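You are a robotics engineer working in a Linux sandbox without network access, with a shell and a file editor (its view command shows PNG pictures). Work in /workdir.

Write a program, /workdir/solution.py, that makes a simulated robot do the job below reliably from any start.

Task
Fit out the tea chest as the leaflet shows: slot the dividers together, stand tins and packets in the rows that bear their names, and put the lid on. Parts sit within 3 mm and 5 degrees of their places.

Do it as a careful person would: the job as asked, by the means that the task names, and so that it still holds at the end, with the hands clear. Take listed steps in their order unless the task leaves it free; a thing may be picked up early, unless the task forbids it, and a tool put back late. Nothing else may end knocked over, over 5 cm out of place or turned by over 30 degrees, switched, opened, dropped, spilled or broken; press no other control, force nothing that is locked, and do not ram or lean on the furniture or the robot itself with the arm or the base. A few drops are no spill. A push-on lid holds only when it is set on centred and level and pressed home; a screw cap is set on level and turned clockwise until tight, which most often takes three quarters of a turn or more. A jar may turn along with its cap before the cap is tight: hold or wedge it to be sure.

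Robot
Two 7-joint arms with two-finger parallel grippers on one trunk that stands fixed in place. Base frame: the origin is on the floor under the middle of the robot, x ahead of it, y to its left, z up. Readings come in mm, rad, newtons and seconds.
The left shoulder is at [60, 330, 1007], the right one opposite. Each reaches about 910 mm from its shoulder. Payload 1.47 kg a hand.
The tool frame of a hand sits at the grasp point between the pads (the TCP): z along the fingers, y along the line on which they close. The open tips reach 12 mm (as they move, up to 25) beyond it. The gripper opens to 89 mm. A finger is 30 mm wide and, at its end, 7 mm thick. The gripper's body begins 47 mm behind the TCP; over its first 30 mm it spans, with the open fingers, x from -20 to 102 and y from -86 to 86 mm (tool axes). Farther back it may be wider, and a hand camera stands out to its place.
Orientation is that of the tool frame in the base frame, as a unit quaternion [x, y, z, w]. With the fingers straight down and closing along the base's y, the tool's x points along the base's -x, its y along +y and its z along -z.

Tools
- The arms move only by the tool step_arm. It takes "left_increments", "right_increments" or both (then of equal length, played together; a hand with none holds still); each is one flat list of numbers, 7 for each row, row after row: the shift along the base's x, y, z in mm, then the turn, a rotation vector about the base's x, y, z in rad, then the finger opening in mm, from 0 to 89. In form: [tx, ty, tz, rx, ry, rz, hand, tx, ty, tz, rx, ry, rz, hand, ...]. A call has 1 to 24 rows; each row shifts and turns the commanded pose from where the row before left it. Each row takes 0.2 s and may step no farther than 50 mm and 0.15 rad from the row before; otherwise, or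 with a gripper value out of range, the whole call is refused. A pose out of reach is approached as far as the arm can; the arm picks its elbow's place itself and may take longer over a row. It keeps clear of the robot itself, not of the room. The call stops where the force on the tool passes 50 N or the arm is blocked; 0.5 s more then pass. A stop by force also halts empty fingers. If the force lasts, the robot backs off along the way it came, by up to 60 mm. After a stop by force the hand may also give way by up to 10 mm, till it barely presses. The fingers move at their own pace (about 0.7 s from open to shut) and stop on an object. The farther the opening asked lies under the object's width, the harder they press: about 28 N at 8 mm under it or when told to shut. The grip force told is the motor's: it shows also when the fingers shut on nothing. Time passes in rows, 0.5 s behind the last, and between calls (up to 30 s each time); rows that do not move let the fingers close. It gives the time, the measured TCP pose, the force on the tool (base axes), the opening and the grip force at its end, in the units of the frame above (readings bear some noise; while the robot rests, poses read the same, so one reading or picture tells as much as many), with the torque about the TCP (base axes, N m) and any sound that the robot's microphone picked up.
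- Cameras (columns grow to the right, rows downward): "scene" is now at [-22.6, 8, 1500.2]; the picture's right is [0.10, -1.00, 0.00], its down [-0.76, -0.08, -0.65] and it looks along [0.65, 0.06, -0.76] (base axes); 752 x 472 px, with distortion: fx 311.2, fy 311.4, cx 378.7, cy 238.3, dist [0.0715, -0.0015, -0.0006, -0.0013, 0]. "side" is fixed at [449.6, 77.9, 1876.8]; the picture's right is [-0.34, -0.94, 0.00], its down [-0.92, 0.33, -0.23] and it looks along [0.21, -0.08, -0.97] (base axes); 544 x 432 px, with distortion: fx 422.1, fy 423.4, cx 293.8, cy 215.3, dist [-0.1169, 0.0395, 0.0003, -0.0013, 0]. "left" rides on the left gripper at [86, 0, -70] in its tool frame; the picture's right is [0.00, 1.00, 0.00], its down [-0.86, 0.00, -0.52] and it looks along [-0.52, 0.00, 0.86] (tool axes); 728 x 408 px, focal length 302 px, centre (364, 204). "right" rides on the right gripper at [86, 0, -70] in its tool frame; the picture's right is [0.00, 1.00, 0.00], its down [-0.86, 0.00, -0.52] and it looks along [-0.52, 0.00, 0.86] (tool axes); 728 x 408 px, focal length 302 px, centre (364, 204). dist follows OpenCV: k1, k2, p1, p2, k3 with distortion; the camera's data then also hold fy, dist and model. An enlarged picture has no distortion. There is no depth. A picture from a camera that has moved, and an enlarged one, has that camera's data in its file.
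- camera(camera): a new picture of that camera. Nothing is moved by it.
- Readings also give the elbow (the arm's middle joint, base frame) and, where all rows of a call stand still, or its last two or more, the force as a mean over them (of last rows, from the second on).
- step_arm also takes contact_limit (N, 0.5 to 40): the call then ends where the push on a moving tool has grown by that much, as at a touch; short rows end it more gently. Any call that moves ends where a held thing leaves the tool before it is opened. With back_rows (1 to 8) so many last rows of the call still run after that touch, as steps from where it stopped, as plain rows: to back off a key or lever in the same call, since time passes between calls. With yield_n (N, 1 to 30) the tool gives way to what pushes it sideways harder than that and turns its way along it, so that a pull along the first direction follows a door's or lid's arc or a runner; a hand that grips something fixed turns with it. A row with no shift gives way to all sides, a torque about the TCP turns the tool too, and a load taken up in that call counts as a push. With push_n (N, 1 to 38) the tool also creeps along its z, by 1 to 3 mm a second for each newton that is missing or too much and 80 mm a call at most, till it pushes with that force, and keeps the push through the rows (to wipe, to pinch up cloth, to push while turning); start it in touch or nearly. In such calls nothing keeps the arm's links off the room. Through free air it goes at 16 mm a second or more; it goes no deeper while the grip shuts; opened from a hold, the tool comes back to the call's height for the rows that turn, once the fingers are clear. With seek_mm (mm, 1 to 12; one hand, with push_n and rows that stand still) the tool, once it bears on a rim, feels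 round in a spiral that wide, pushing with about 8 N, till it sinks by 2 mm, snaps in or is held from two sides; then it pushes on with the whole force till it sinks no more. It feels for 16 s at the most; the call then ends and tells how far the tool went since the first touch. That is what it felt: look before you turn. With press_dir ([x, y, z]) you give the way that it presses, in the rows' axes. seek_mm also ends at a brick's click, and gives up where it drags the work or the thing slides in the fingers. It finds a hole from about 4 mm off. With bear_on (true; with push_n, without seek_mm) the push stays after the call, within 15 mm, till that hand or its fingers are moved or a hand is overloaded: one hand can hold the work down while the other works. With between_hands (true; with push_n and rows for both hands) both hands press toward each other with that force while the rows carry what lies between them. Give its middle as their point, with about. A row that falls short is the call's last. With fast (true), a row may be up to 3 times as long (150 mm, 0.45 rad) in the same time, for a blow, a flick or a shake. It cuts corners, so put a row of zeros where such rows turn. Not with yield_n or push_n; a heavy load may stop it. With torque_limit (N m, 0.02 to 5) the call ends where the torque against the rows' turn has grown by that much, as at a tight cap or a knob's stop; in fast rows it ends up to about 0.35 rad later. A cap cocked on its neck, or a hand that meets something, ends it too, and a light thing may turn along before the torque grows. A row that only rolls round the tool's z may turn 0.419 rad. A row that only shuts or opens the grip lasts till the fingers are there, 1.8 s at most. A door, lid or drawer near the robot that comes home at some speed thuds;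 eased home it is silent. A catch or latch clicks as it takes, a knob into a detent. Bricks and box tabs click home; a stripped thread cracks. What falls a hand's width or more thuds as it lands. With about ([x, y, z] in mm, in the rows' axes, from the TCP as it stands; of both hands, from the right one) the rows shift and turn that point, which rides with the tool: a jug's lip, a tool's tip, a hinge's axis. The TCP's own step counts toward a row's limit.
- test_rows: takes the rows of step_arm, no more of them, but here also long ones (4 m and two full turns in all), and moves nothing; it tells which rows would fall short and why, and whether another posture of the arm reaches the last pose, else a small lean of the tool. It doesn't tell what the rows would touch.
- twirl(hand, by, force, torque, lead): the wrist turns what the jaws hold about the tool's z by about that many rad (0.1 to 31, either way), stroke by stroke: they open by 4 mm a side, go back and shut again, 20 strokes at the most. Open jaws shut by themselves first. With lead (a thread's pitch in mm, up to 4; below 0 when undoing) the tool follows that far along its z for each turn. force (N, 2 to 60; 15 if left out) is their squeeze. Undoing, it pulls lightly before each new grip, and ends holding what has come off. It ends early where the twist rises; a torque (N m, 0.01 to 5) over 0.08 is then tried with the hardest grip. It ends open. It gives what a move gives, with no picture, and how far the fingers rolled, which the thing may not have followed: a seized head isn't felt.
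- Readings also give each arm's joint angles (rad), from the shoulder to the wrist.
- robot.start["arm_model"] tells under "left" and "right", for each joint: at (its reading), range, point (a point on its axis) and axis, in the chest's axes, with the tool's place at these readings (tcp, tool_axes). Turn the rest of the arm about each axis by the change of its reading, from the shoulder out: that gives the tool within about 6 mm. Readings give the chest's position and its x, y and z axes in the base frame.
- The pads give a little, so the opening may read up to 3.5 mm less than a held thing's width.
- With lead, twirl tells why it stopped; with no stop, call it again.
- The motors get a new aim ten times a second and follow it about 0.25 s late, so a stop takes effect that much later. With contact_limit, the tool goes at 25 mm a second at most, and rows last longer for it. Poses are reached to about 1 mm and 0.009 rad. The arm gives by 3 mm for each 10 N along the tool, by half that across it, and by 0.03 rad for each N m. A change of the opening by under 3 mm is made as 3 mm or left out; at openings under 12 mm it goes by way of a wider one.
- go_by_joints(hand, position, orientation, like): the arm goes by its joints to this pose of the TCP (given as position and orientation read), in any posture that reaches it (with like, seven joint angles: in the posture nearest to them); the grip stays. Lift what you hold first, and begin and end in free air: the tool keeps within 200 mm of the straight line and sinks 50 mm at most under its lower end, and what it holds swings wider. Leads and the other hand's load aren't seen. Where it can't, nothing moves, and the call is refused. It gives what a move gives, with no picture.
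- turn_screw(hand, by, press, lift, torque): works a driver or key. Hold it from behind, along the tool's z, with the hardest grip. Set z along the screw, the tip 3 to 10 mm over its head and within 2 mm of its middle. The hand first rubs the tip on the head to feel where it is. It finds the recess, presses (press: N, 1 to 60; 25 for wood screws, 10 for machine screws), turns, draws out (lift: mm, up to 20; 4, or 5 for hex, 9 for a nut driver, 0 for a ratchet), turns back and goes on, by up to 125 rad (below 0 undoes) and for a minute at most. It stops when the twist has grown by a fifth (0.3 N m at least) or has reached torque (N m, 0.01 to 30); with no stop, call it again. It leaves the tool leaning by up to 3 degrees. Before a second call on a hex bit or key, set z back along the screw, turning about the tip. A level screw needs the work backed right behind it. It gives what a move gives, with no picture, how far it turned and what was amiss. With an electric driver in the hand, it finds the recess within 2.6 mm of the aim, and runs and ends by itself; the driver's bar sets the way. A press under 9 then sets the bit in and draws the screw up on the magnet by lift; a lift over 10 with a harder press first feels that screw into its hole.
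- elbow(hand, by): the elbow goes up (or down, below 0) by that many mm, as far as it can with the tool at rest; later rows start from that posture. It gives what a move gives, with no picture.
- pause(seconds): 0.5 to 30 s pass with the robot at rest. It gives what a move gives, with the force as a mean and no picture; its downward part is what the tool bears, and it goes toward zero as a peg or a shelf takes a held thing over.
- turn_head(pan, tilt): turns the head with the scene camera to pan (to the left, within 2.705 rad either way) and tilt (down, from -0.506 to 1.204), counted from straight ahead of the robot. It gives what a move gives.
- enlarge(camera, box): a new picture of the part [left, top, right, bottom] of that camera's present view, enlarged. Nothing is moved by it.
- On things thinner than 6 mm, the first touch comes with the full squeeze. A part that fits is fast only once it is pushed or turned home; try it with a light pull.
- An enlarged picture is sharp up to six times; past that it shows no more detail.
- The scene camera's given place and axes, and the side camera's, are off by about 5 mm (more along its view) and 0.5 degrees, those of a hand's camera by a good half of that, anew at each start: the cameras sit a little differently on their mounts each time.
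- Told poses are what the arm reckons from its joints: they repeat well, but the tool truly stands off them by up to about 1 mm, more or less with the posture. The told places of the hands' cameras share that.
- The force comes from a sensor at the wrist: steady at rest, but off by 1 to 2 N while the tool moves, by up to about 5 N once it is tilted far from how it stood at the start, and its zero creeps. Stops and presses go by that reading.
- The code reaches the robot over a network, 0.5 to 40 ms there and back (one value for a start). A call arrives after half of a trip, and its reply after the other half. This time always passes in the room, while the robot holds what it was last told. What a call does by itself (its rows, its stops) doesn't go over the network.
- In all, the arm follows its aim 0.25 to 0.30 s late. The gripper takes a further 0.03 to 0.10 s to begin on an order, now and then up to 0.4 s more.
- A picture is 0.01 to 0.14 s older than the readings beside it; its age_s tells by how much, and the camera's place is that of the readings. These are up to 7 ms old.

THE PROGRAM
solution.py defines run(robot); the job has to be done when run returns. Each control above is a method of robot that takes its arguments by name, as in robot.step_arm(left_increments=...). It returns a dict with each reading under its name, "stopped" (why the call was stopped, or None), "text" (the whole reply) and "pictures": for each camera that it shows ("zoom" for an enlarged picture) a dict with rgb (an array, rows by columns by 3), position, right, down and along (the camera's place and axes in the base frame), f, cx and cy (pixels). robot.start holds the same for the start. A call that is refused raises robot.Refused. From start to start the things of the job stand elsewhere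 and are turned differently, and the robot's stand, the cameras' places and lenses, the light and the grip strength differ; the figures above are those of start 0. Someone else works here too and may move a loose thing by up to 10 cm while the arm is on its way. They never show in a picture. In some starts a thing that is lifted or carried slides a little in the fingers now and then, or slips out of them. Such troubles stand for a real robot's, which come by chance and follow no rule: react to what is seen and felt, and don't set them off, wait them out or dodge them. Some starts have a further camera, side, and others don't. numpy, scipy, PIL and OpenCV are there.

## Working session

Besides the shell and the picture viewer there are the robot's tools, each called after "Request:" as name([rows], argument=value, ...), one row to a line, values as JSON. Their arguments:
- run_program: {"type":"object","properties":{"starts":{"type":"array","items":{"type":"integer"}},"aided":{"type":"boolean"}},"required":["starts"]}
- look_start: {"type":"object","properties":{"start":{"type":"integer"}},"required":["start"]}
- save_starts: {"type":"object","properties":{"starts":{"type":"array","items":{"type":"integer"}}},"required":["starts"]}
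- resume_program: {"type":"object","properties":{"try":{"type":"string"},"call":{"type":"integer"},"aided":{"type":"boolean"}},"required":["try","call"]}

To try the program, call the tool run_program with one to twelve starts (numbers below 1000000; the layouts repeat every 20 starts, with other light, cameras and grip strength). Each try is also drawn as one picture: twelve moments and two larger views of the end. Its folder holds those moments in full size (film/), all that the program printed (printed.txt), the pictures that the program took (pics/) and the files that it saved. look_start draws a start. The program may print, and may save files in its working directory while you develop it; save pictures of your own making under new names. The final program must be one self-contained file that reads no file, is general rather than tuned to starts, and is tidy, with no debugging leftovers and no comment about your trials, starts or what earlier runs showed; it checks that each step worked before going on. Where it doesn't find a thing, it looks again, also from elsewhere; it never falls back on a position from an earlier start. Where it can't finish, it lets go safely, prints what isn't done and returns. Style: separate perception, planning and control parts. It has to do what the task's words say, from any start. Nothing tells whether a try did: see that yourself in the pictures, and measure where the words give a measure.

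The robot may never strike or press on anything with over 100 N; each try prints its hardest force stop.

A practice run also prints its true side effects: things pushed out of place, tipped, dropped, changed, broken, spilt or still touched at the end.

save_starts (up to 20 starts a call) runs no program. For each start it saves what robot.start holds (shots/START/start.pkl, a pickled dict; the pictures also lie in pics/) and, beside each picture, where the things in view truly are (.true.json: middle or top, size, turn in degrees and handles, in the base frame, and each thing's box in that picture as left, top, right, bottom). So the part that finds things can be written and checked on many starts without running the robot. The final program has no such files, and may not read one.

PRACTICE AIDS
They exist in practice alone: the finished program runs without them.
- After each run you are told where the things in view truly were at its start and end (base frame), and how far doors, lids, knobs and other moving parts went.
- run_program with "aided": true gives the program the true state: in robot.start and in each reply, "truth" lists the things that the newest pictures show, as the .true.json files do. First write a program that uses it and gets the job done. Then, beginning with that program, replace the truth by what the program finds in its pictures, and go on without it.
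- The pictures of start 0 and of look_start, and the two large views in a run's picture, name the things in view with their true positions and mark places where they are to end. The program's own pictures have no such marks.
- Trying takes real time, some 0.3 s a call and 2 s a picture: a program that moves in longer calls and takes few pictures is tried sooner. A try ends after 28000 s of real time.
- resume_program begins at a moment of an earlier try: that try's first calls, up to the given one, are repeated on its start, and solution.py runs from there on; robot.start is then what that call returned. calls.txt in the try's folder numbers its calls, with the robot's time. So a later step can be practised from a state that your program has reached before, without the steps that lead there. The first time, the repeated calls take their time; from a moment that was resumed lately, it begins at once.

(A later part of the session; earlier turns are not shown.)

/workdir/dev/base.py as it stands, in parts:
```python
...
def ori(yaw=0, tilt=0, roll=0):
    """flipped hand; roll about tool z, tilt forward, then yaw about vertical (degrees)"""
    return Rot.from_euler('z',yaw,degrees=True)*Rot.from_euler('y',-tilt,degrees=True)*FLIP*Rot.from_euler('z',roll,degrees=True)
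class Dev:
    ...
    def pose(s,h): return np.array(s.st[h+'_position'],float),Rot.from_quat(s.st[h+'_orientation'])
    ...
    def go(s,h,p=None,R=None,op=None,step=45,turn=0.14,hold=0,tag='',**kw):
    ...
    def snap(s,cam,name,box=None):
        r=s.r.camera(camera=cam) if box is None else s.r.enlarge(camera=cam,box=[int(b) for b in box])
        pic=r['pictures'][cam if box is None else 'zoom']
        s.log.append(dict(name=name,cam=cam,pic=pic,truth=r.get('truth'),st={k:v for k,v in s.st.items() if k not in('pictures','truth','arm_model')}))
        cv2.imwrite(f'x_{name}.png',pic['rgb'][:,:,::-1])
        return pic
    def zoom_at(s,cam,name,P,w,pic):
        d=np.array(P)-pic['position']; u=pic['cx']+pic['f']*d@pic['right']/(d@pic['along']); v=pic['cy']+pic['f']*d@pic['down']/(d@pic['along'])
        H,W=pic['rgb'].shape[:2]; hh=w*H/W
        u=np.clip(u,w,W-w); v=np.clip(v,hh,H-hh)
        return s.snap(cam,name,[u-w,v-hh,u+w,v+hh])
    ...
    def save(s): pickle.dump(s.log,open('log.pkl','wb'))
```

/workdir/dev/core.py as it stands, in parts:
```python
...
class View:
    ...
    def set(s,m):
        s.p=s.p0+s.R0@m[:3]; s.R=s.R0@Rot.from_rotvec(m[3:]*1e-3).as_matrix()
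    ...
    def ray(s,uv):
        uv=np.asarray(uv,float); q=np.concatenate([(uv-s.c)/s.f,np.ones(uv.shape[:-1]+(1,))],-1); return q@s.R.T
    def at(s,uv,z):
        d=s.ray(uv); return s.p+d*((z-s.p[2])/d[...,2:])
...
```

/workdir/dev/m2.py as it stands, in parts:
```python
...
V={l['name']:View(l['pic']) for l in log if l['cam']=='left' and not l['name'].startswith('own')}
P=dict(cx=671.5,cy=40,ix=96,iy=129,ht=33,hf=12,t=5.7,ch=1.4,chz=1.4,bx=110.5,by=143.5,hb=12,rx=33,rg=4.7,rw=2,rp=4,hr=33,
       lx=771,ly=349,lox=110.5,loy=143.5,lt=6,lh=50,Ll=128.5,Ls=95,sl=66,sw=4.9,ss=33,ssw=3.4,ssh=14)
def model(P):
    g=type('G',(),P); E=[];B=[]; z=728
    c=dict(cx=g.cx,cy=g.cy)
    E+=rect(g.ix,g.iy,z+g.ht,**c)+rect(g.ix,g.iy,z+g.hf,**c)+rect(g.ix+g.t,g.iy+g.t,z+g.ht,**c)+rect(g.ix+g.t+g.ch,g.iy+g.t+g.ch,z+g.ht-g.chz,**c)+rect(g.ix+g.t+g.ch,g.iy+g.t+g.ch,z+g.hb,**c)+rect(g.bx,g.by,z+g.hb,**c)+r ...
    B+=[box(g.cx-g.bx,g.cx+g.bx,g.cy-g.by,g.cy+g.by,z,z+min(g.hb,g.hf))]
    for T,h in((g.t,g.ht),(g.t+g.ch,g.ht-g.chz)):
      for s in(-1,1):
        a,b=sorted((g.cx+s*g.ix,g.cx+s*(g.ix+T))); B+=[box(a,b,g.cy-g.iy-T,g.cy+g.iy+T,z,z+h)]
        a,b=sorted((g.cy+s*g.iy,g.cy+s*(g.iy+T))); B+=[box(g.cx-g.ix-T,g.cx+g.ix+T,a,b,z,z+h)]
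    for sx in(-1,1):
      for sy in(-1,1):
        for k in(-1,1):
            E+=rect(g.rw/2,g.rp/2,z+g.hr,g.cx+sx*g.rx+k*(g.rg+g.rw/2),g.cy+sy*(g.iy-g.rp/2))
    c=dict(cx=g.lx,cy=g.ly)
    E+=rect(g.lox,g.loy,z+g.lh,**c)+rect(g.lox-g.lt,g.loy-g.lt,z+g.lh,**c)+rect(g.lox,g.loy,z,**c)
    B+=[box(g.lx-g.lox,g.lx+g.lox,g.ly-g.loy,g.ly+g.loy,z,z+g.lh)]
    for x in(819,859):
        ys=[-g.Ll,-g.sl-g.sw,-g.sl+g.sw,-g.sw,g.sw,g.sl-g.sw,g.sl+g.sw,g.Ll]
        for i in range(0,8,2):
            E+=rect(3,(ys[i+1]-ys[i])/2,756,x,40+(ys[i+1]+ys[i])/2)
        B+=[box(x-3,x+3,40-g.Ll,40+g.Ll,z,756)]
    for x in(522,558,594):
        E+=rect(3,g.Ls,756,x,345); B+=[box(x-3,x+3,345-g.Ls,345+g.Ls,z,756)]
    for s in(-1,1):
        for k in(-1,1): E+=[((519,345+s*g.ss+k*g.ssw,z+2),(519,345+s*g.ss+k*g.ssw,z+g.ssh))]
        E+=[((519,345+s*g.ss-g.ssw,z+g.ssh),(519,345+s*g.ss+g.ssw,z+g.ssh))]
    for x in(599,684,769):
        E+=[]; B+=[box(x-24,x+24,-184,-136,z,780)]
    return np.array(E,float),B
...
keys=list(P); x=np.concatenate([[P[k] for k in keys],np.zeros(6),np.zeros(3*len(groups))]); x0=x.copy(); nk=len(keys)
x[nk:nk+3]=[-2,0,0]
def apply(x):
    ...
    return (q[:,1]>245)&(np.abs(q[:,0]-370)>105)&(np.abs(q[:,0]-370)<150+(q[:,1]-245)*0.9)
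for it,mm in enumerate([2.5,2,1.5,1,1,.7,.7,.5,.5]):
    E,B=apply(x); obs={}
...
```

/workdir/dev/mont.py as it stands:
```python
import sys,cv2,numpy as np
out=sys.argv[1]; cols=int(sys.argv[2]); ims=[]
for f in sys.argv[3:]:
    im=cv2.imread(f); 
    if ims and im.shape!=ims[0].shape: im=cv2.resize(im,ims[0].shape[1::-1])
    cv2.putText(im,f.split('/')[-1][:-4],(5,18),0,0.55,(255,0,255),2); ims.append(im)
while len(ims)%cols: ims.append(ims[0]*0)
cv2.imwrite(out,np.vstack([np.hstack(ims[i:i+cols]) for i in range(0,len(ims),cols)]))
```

View /workdir/v/a.png

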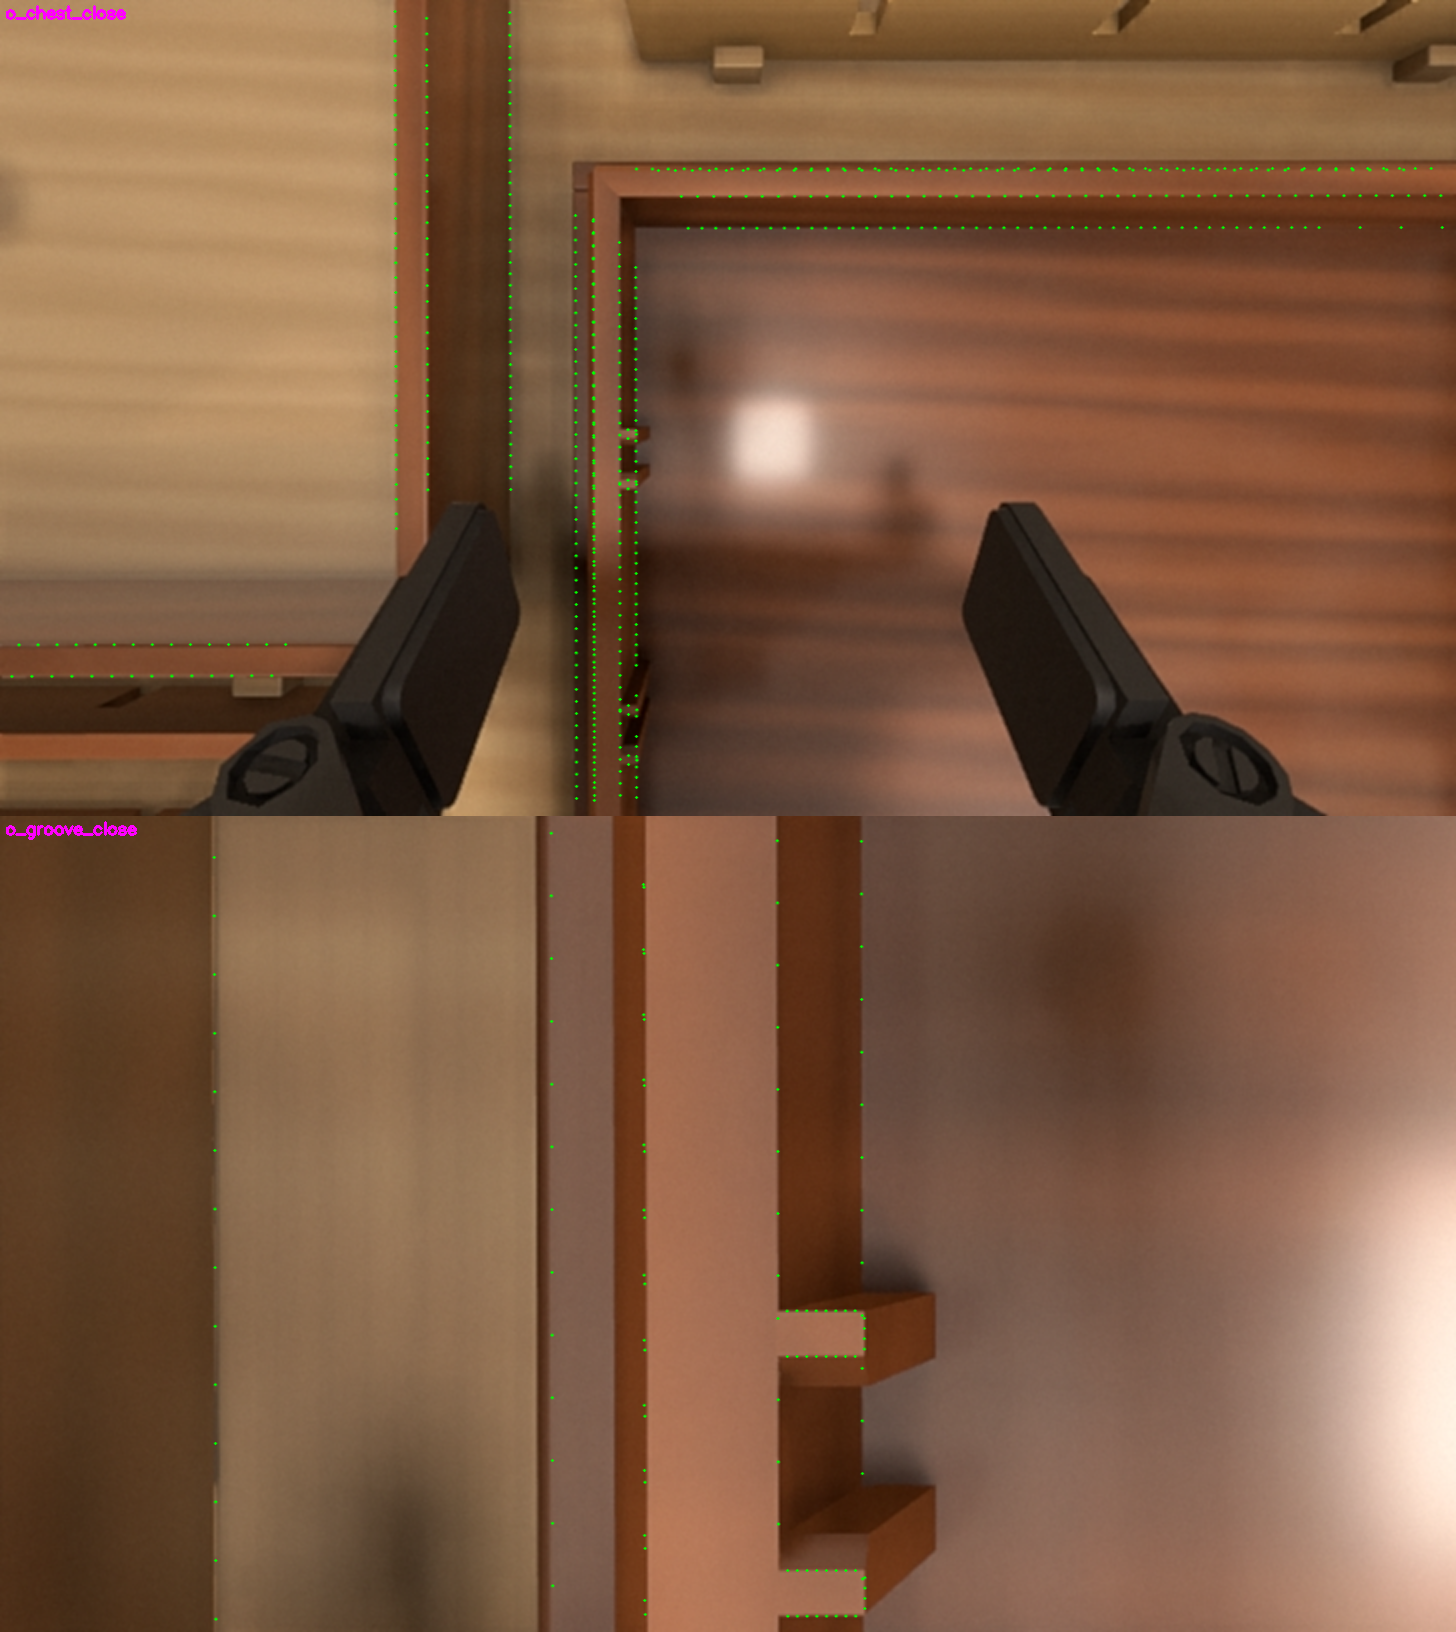

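View /workdir/v/b.png

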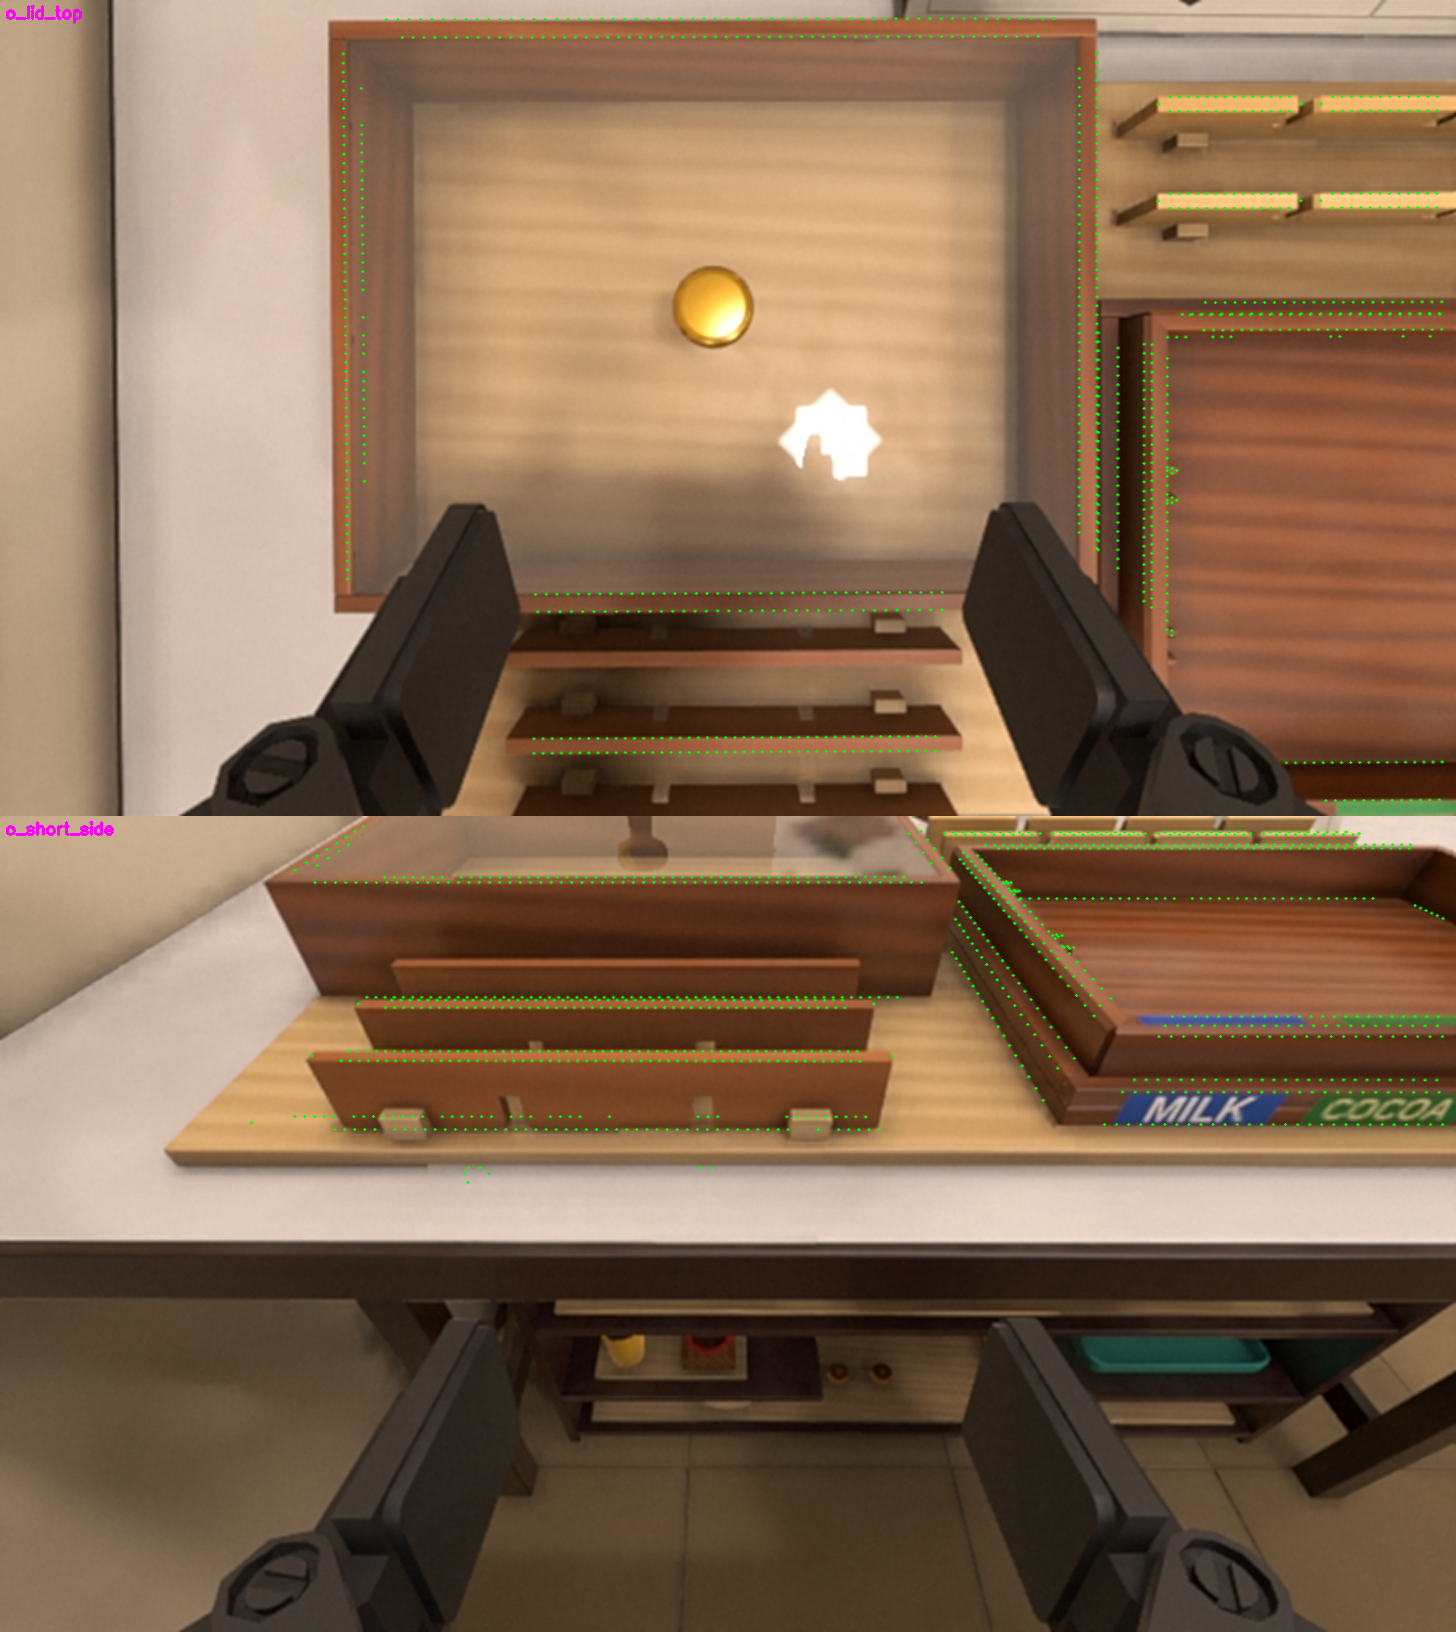

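```bash
cd /workdir; sed -i 's/for x in(522,558,594)/for x in(630,558,594)/; s/519,345/555,345/g; s/cx=671.5,cy=40,ix=96,iy=129,ht=33,hf=12,t=5.7,ch=1.4,chz=1.4,bx=110.5,by=143.5,hb=12,rx=33,rg=4.7,rw=2,rp=4,hr=33/cx=669,cy=40,ix=96,iy=129,ht=34,hf=8,t=6,ch=2,chz=3,bx=111.5,by=144.5,hb=14,rx=33,rg=5,rw=2,rp=4,hr=34/; s/lx=771,ly=349,lox=110.5,loy=143.5,lt=6,lh=50/lx=769,ly=352,lox=111.5,loy=144.5,lt=6,lh=50/; s/x\[nk:nk+3\]=\[-2,0,0\]/x[nk:nk+6]=[-2.8,2.1,-1.1,-2.3,1.2,3.4]/; s/enumerate(\[2.5,2,1.5,1,1,.7,.7,.5,.5\])/enumerate([1,1,.7,.7,.5,.5])/' dev/m2.py; python3 dev/m2.py; python3 dev/mont.py v/a.png 1 v/o_lid_top.png v/o_short_side_z.png; python3 - <<'EOF'
import sys,pickle; sys.path.insert(0,'/workdir/dev')
from core import *
np.set_printoptions(suppress=True,precision=2,linewidth=150)
log=pickle.load(open('/workdir/runs/003_start0/log.pkl','rb'))
V={l['name']:View(l['pic']) for l in log}
for v in V.values(): v.set(np.array([-2.8,2.1,-1.1,-2.3,1.2,3.4]))
def atx(v,uv,x):
    d=v.ray(np.array(uv)+.5); return v.p+d*(x-v.p[0])/d[0]
v=V['short_side_z']
print('holder',[atx(v,uv,548.4) for uv in((1198-728,480-408),(1297-728,480-408),(1196-728,537-408))],[atx(v,uv,554.4) for uv in((1200-728,460-408),)])
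print('slot',[atx(v,uv,555) for uv in((963-728,429-408),(1011-728,429-408),(964-728,503-408),(1012-728,503-408),(1413-728,503-408))])
v=V['long_hold2']
print('slot',[atx(v,(a-728,b-1224),816) for a,b in((1160,1499),(1174,1512),(1232,1510),(1243,1499),(1180,1554),(1234,1554))])
print('holder',[atx(v,(a-728,b-1224),849.4) for a,b in((935,1358),(1035,1358),(942,1394))],[atx(v,(a-728,b-1224),856) for a,b in((808,1354),)])
v=V['knob']
print('knob',[atx(v,(a,b-1224),769) for a,b in((237,1278),(426,1278),(289,1390),(377,1390),(238,1305))])
v=V['lid_top']; print([v.at(np.array(uv)/2,800) for uv in ((672,306),(753,306),(712,265),(712,348))])
EOF
```

```text
0 0.1757117187791478 [-2.16  2.07 -1.19 -2.27  0.03  3.23]
1 0.15162334124437168 [-2.14  2.04 -1.15 -2.4  -0.16  3.25]
2 0.14569409645248277 [-2.15  2.05 -1.14 -2.34 -0.21  3.27]
3 0.14665490644143034 [-2.11  2.06 -1.13 -2.31 -0.29  3.28]
4 0.14773351823435105 [-2.1   2.07 -1.12 -2.24 -0.31  3.28]
5 0.1482396109843576 [-2.08  2.08 -1.11 -2.19 -0.39  3.28]
{'cx': 669.15, 'cy': 39.92, 'ix': 95.89, 'iy': 128.93, 'ht': 33.63, 'hf': 7.83, 't': 6.17, 'ch': 2.01, 'chz': 2.0, 'bx': 111.86, 'by': 144.86, 'hb': 15.19, 'rx': 32.94, 'rg': 4.95, 'rw': 2.12, 'rp': 4.02, 'hr': 33.76, 'lx': 769.15, 'ly': 352.15, 'lox': 111.77, 'loy': 145.0, 'lt': 6.65, 'lh': 49.31, 'Ll': 128.4, 'Ls': 95.26, 'sl': 65.84, 'sw': 4.96, 'ss': 33.11, 'ssw': 3.29, 'ssh': 14.23}
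[[ 384.2   300.1   861.5     0.07    0.29    0.11]
 [ 557.5   280.5   905.1     0.15    0.35    0.25]
 [ 563.5   345.8   965.5    -0.02   -0.03   -0.07]
 [ 676.5    60.4  1004.7    -0.21   -0.22   -0.14]
 [ 716.6   140.8   905.4     0.11    0.05   -0.25]
 [ 732.2    91.2   908.5    -0.11   -0.29   -0.01]
 [ 738.1   345.6  1004.8    -0.04    0.1     0.26]
 [ 770.4    90.6   941.4     0.02   -0.21   -0.12]]
holder [array([548.4 , 282.53, 738.1 ]), array([548.4 , 268.77, 738.11]), array([548.4 , 282.08, 728.06])] [array([554.4 , 281.76, 737.16])]
slot [array([555.  , 315.31, 741.97]), array([555.  , 308.58, 741.97]), array([555.  , 315.72, 729.09]), array([555.  , 308.68, 729.1 ]), array([555.  , 249.93, 729.14])]
slot [array([816.  , 111.37, 755.99]), array([816.  , 109.95, 752.81]), array([816.  , 102.92, 753.3 ]), array([816.  , 101.49, 755.98]), array([816.  , 110.01, 741.83]), array([816.  , 103.15, 741.82])]
holder [array([849.4 , 146.69, 737.59]), array([849.4 , 132.49, 737.58]), array([849.4 , 147.61, 728.34])] [array([856.  , 168.33, 729.22])]
knob [array([769.  , 366.29, 800.01]), array([769.  , 338.52, 800.02]), array([769.  , 359.32, 778.18]), array([769.  , 345.54, 778.18]), array([769.  , 366.41, 795.  ])]
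[array([769.28, 366.52, 800.  ]), array([769.2 , 338.93, 800.  ]), array([783.18, 352.84, 800.  ]), array([754.95, 352.96, 800.  ])]
```

View /workdir/v/a.png

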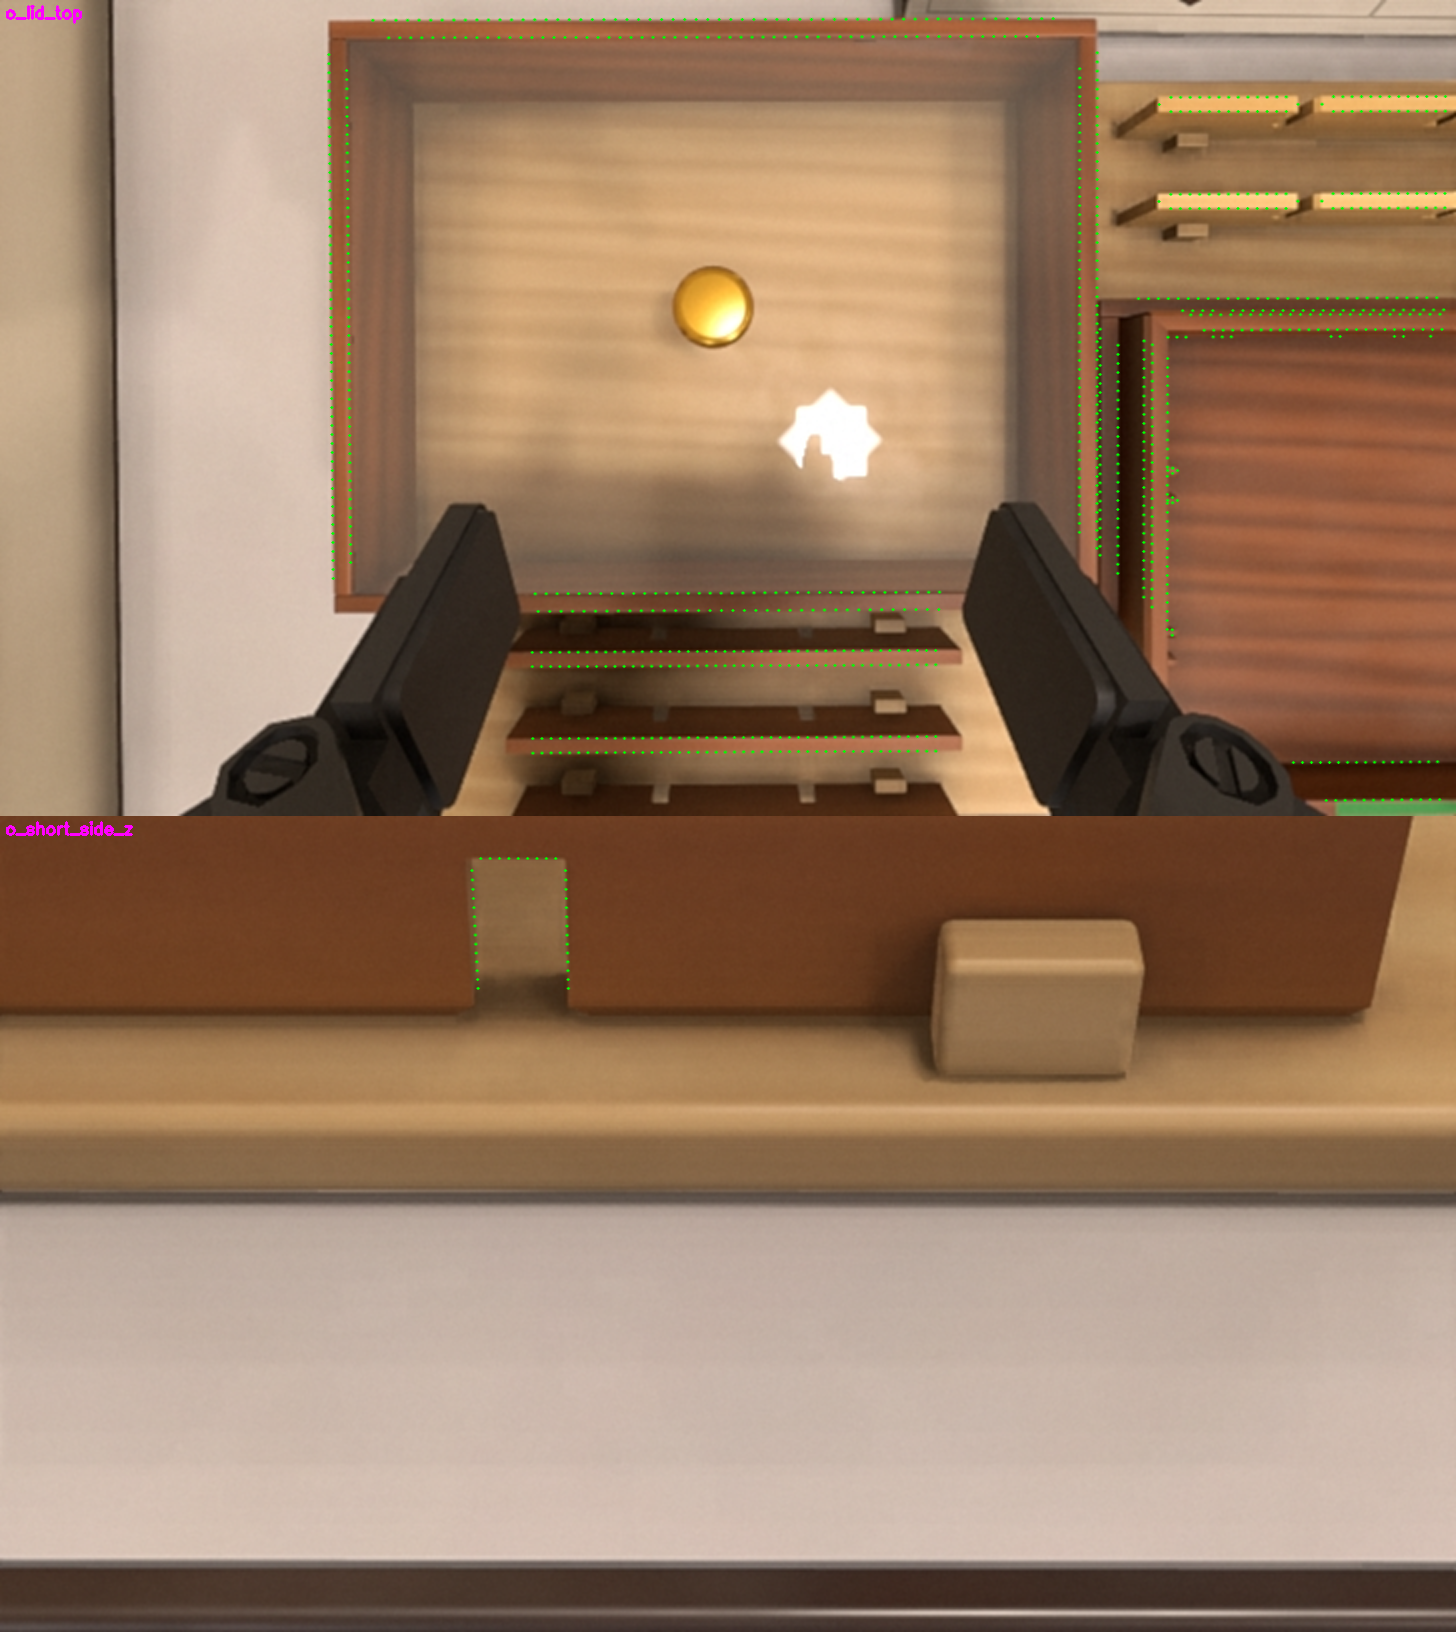

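```bash
cd /workdir; cat > dev/reach.py <<'EOF'
import numpy as np
from scipy.spatial.transform import Rotation as Rot
S=np.array([60,330,1007.])
def span(p,R,S=S):
    z=R.as_matrix()[:,2]; d=p-S; a=d@z
    return np.hypot(a-246.8,np.linalg.norm(d-a*z)-76)
def rolled(theta,lean,yaw=0):
    R0=Rot.from_matrix(np.array([[0,-1,0],[-1,0,0],[0,0,-1.]]).T)
    return Rot.from_euler('z',yaw,degrees=True)*Rot.from_euler('y',-theta,degrees=True)*Rot.from_euler('x',-lean,degrees=True)*R0
if __name__=='__main__':
  for x in(819,859):
    for y in(40,73,106,138):
        out=[]
        for lean in(0,15,30,45):
            for th in np.arange(0,80,.5):
                R=rolled(th,lean); p=np.array([x,y,749.])-20*R.as_matrix()[:,2]
                if span(p,R)<643: break
            out.append(th)
        print(x,y,out)
  print(rolled(20,20).as_matrix().round(2))
EOF
python3 dev/reach.py
```

```text
819 40 [np.float64(24.5), np.float64(19.0), np.float64(16.5), np.float64(18.5)]
819 73 [np.float64(20.5), np.float64(16.0), np.float64(14.5), np.float64(16.5)]
819 106 [np.float64(17.5), np.float64(14.0), np.float64(13.0), np.float64(15.0)]
819 138 [np.float64(15.0), np.float64(12.0), np.float64(11.5), np.float64(14.5)]
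859 40 [np.float64(37.5), np.float64(31.5), np.float64(30.5), np.float64(37.0)]
859 73 [np.float64(32.5), np.float64(28.0), np.float64(27.5), np.float64(33.5)]
859 106 [np.float64(28.5), np.float64(25.0), np.float64(25.5), np.float64(31.5)]
859 138 [np.float64(26.0), np.float64(23.0), np.float64(24.0), np.float64(30.5)]
[[-0.12 -0.94  0.32]
 [-0.94  0.   -0.34]
 [ 0.32 -0.34 -0.88]]
```

```bash
cd /workdir; cat >> dev/base.py <<'EOF'
def rolled(theta,lean,yaw=0):
    R0=Rot.from_matrix(np.array([[0,-1,0],[-1,0,0],[0,0,-1.]]).T)
    return Rot.from_euler('z',yaw,degrees=True)*Rot.from_euler('y',-theta,degrees=True)*Rot.from_euler('x',-lean,degrees=True)*R0
def settle(d,h,p=None,R=None,n=2):
    p=d.cmd[h][0].copy() if p is None else np.array(p,float); R=d.cmd[h][1] if R is None else R
    for i in range(n):
        q,Q=d.pose(h); e=p-q; w=R*Q.inv()
        d.go(h,d.cmd[h][0]+e,w*d.cmd[h][1],hold=1,tag='settle')
def truth(d,name,cam='scene',box=None,what='long divider'):
    d.snap(cam,name,box)
    print('   TRUE',[(t['centre'],t['yaw'],t['tilt']) for t in d.log[-1]['truth'] if t['name']==what])
EOF
cat > dev/e2.py <<'EOF'
def run(robot):
    d=Dev(robot); L='left'
    d.r.turn_head(pan=0.0,tilt=0.75)
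    p,R=d.cmd['right']; d.go('right',[430,-300,1000],R*Rot.from_rotvec([0,0,1.57])); d.go('right',[500,-300,980],ori(0,20))
    d.go('right',[770,-230,850],ori(35,50,45))
    d.go(L,[550,200,950],rolled(10,10))
    for k,(x,y,th,lean,dep) in enumerate(((819,40,19,15,9),(859,60,30,15,9))):
        R=rolled(th,lean); zt=R.as_matrix()[:,2]; ph=np.radians(6)
        up=np.array([-np.sin(ph),0,np.cos(ph)]); nn=np.array([np.cos(ph),0,np.sin(ph)]); foot=np.array([x+0.6,y,728])
        A=foot+up*(28-dep)-3*nn; B=foot+up*28+3*nn
        c=-R.as_matrix()[:,1]
        tip=A+c*((B-A)@c)/2; tcp=tip-24*zt
        print('width',(B-A)@c,'tcp',tcp)
        d.go(L,tcp-30*zt+[-8,0,12],R,op=24,hold=2)
        d.go(L,tcp,step=10,hold=1); settle(d,L,n=1)
        truth(d,f'a{k}',L); p=d.snap('right',f'r{k}a'); d.zoom_at('right',f'rz{k}a',[x,40,750],70,p)
        d.go(L,op=0,hold=3,tag='shut')
        truth(d,f'b{k}',L); d.zoom_at('right',f'rz{k}b',[x,40,750],70,p)
        for i in range(7):
            d.go(L,d.cmd[L][0]+[0,0,2],hold=2,tag='up')
        truth(d,f'c{k}',L); d.zoom_at('right',f'rz{k}c',[x,40,750],70,p)
        d.go(L,d.cmd[L][0]+[-5,0,15],hold=2,tag='up')
        d.go(L,d.cmd[L][0]+[-40,0,40],hold=2,tag='up')
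        truth(d,f'd{k}',L); d.snap('right',f'r{k}d')
        d.go(L,[669-33+66*k,y,752+24+30],rolled(0,lean),hold=2); settle(d,L,n=1)
        truth(d,f'e{k}',L); d.snap('scene',f's{k}e',[310,150,450,260])
        d.go(L,d.cmd[L][0]+[0,0,-32],step=5,hold=0,contact_limit=4,tag='down')
        truth(d,f'f{k}',L); d.snap('scene',f's{k}f',[310,150,450,260])
        d.go(L,op=24,hold=2); d.go(L,d.cmd[L][0]+[0,0,60]); truth(d,f'g{k}',L)
    d.save()
EOF
cat dev/base.py dev/e2.py > solution.py
```

```text
(no output)
```

Request:
run_program(starts=[0], aided=true)

```text
start 0: the program ran to its end; ended at 63 s after 69 calls; force stops 0; side effects: none; picture: runs/004_start0/film.png
truly, at the start (base frame, mm): milk tin middle [769.0, -160.0, 752.0], turned -90.0 degrees; milk tin middle [684.0, -312.0, 752.0], turned -90.0 degrees; milk tin middle [599.0, -160.0, 752.0], turned -90.0 degrees; cocoa tin middle [769.0, -236.0, 754.0], turned -90.0 degrees; cocoa tin middle [684.0, -388.0, 754.0], turned -90.0 degrees; cocoa tin middle [599.0, -236.0, 754.0], turned -90.0 degrees; tea packet middle [769.0, -312.0, 753.0], turned -90.0 degrees; tea packet middle [684.0, -160.0, 753.0], turned -90.0 degrees; tea packet middle [599.0, -312.0, 753.0], turned -90.0 degrees; sugar packet middle [769.0, -388.0, 753.0], turned -90.0 degrees; sugar packet middle [684.0, -236.0, 753.0], turned -90.0 degrees; sugar packet middle [599.0, -388.0, 753.0], turned -90.0 degrees; long divider middle [819.0, 40.0, 742.0], turned -90.0 degrees; long divider middle [859.0, 40.0, 742.0], turned -90.0 degrees; short divider middle [558.0, 345.0, 742.0], turned -90.0 degrees; short divider middle [594.0, 345.0, 742.0], turned -90.0 degrees
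truly, at the end (base frame, mm): milk tin middle [769.0, -160.0, 752.0], turned -90.0 degrees; milk tin middle [684.0, -312.0, 752.0], turned -90.0 degrees; milk tin middle [599.0, -160.0, 752.0], turned -90.0 degrees; cocoa tin middle [769.0, -236.0, 754.0], turned -90.0 degrees; cocoa tin middle [684.0, -388.0, 754.0], turned -90.0 degrees; cocoa tin middle [599.0, -236.0, 754.0], turned -90.0 degrees; tea packet middle [769.0, -312.0, 753.0], turned -90.0 degrees; tea packet middle [684.0, -160.0, 753.0], turned -90.0 degrees; tea packet middle [599.0, -312.0, 753.0], turned -90.0 degrees; sugar packet middle [769.0, -388.0, 753.0], turned -90.0 degrees; sugar packet middle [684.0, -236.0, 753.0], turned -90.0 degrees; sugar packet middle [599.0, -388.0, 753.0], turned -90.0 degrees; long divider middle [635.0, 33.0, 763.0], turned -90.0 degrees; long divider middle [701.0, 32.0, 763.0], turned -90.0 degrees; short divider middle [558.0, 345.0, 742.0], turned -90.0 degrees; short divider middle [594.0, 345.0, 742.0], turned -90.0 degrees
 0.25, -0.04] op 8.2 28.2 q [0.312, 1.267, -0.002, 0.805, 0.211, 0.506, -1.482] None []
up left 52.4 [846.5  65.  783. ] err [ 0.  -2.1  1.4] [ 0.003  0.005 -0.006] F [-2.3, -1.4, -1.4] M [0.06, 0.24, -0.1] op 8.2 28.1 q [0.312, 1.264, -0.002, 0.805, 0.209, 0.508, -1.484] None []
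up left 53.6 [846.2  64.9 784.4] err [-0.3 -2.2  0.8] [ 0.006  0.004 -0.008] F [-2.4, -1.4, -1.7] M [0.09, 0.23, -0.16] op 7.5 27.6 q [0.312, 1.26, -0.002, 0.808, 0.209, 0.51, -1.484] None []
   TRUE [([635.0, 33.0, 763.0], -90.0, 6), ([859.0, 39.0, 753.0], -92.0, 18)]
up left 54.9 [841.9  66.4 798. ] err [ 0.4 -0.7 -0.6] [ 0.003  0.001 -0.   ] F [0.4, 0.0, -0.4] M [0.0, 0.04, 0.02] op 6.1 27.0 q [0.314, 1.194, -0.003, 0.894, 0.211, 0.487, -1.48] None []
up left 56.3 [801.8  66.9 838.3] err [ 0.3 -0.2 -0.3] [ 0.003  0.001 -0.   ] F [0.4, 0.1, -0.1] M [-0.01, 0.07, -0.01] op 6.1 26.8 q [0.36, 0.929, -0.033, 1.26, 0.281, 0.386, -1.52] None []
   TRUE [([635.0, 33.0, 763.0], -90.0, 6), ([820.0, 41.0, 807.0], -87.0, 30)]
 left 58.2 [702.7  59.7 807.2] err [ 0.7 -0.3  1.2] [-0.003  0.001 -0.003] F [0.7, 0.7, 1.3] M [-0.24, 0.02, 0.06] op 6.1 27.0 q [0.319, 0.915, 0.012, 1.173, 0.291, 0.988, -1.4] None []
settle left 59.1 [701.5  59.3 805.2] err [ 0.2 -1.   0.4] [-0.005  0.001 -0.003] F [0.7, 0.3, 1.3] M [-0.21, -0.01, 0.1] op 6.1 27.0 q [0.323, 0.911, 0.012, 1.185, 0.291, 0.977, -1.396] None []
   TRUE [([635.0, 33.0, 763.0], -90.0, 6), ([701.0, 32.0, 773.0], -90.0, 2)]
down left 60.8 [701.5  60.1 793.4] err [ 0.2 -0.2 20.6] [-0.005  0.001 -0.003] F [0.0, 0.7, 1.3] M [-0.05, 0.04, 0.05] op 6.1 26.6 q [0.319, 0.929, 0.017, 1.19, 0.29, 0.956, -1.401] stopped in row 5 (left hand): the force on the tool changed by as much as was asked; the commanded pose now lies on the row's line, as far along as the tool got ["stopped in row 5 (left hand): the force on the tool changed by as much as was asked; the commanded pose now lies on the row's line, as far along as the tool got"]
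   TRUE [([635.0, 33.0, 763.0], -90.0, 6), ([701.0, 32.0, 763.0], -90.0, 6)]
 left 62.3 [701.6  60.  793.5] err [ 0.1 -0.1  0.1] [ 0.008 -0.    -0.   ] F [0.4, 0.2, -0.1] M [-0.04, 0.06, 0.01] op 24.1 0.0 q [0.325, 0.93, 0.012, 1.185, 0.283, 0.962, -1.395] None []
 left 63.3 [701.6  59.7 853.7] err [ 0.1 -0.4  0.3] [ 0.008 -0.    -0.   ] F [0.3, 0.0, 0.2] M [0.0, 0.03, 0.01] op 24.1 0.0 q [0.321, 0.853, 0.012, 1.147, 0.265, 1.073, -1.36] None []
   TRUE [([635.0, 33.0, 763.0], -90.0, 6), ([701.0, 32.0, 763.0], -90.0, 6)]
```

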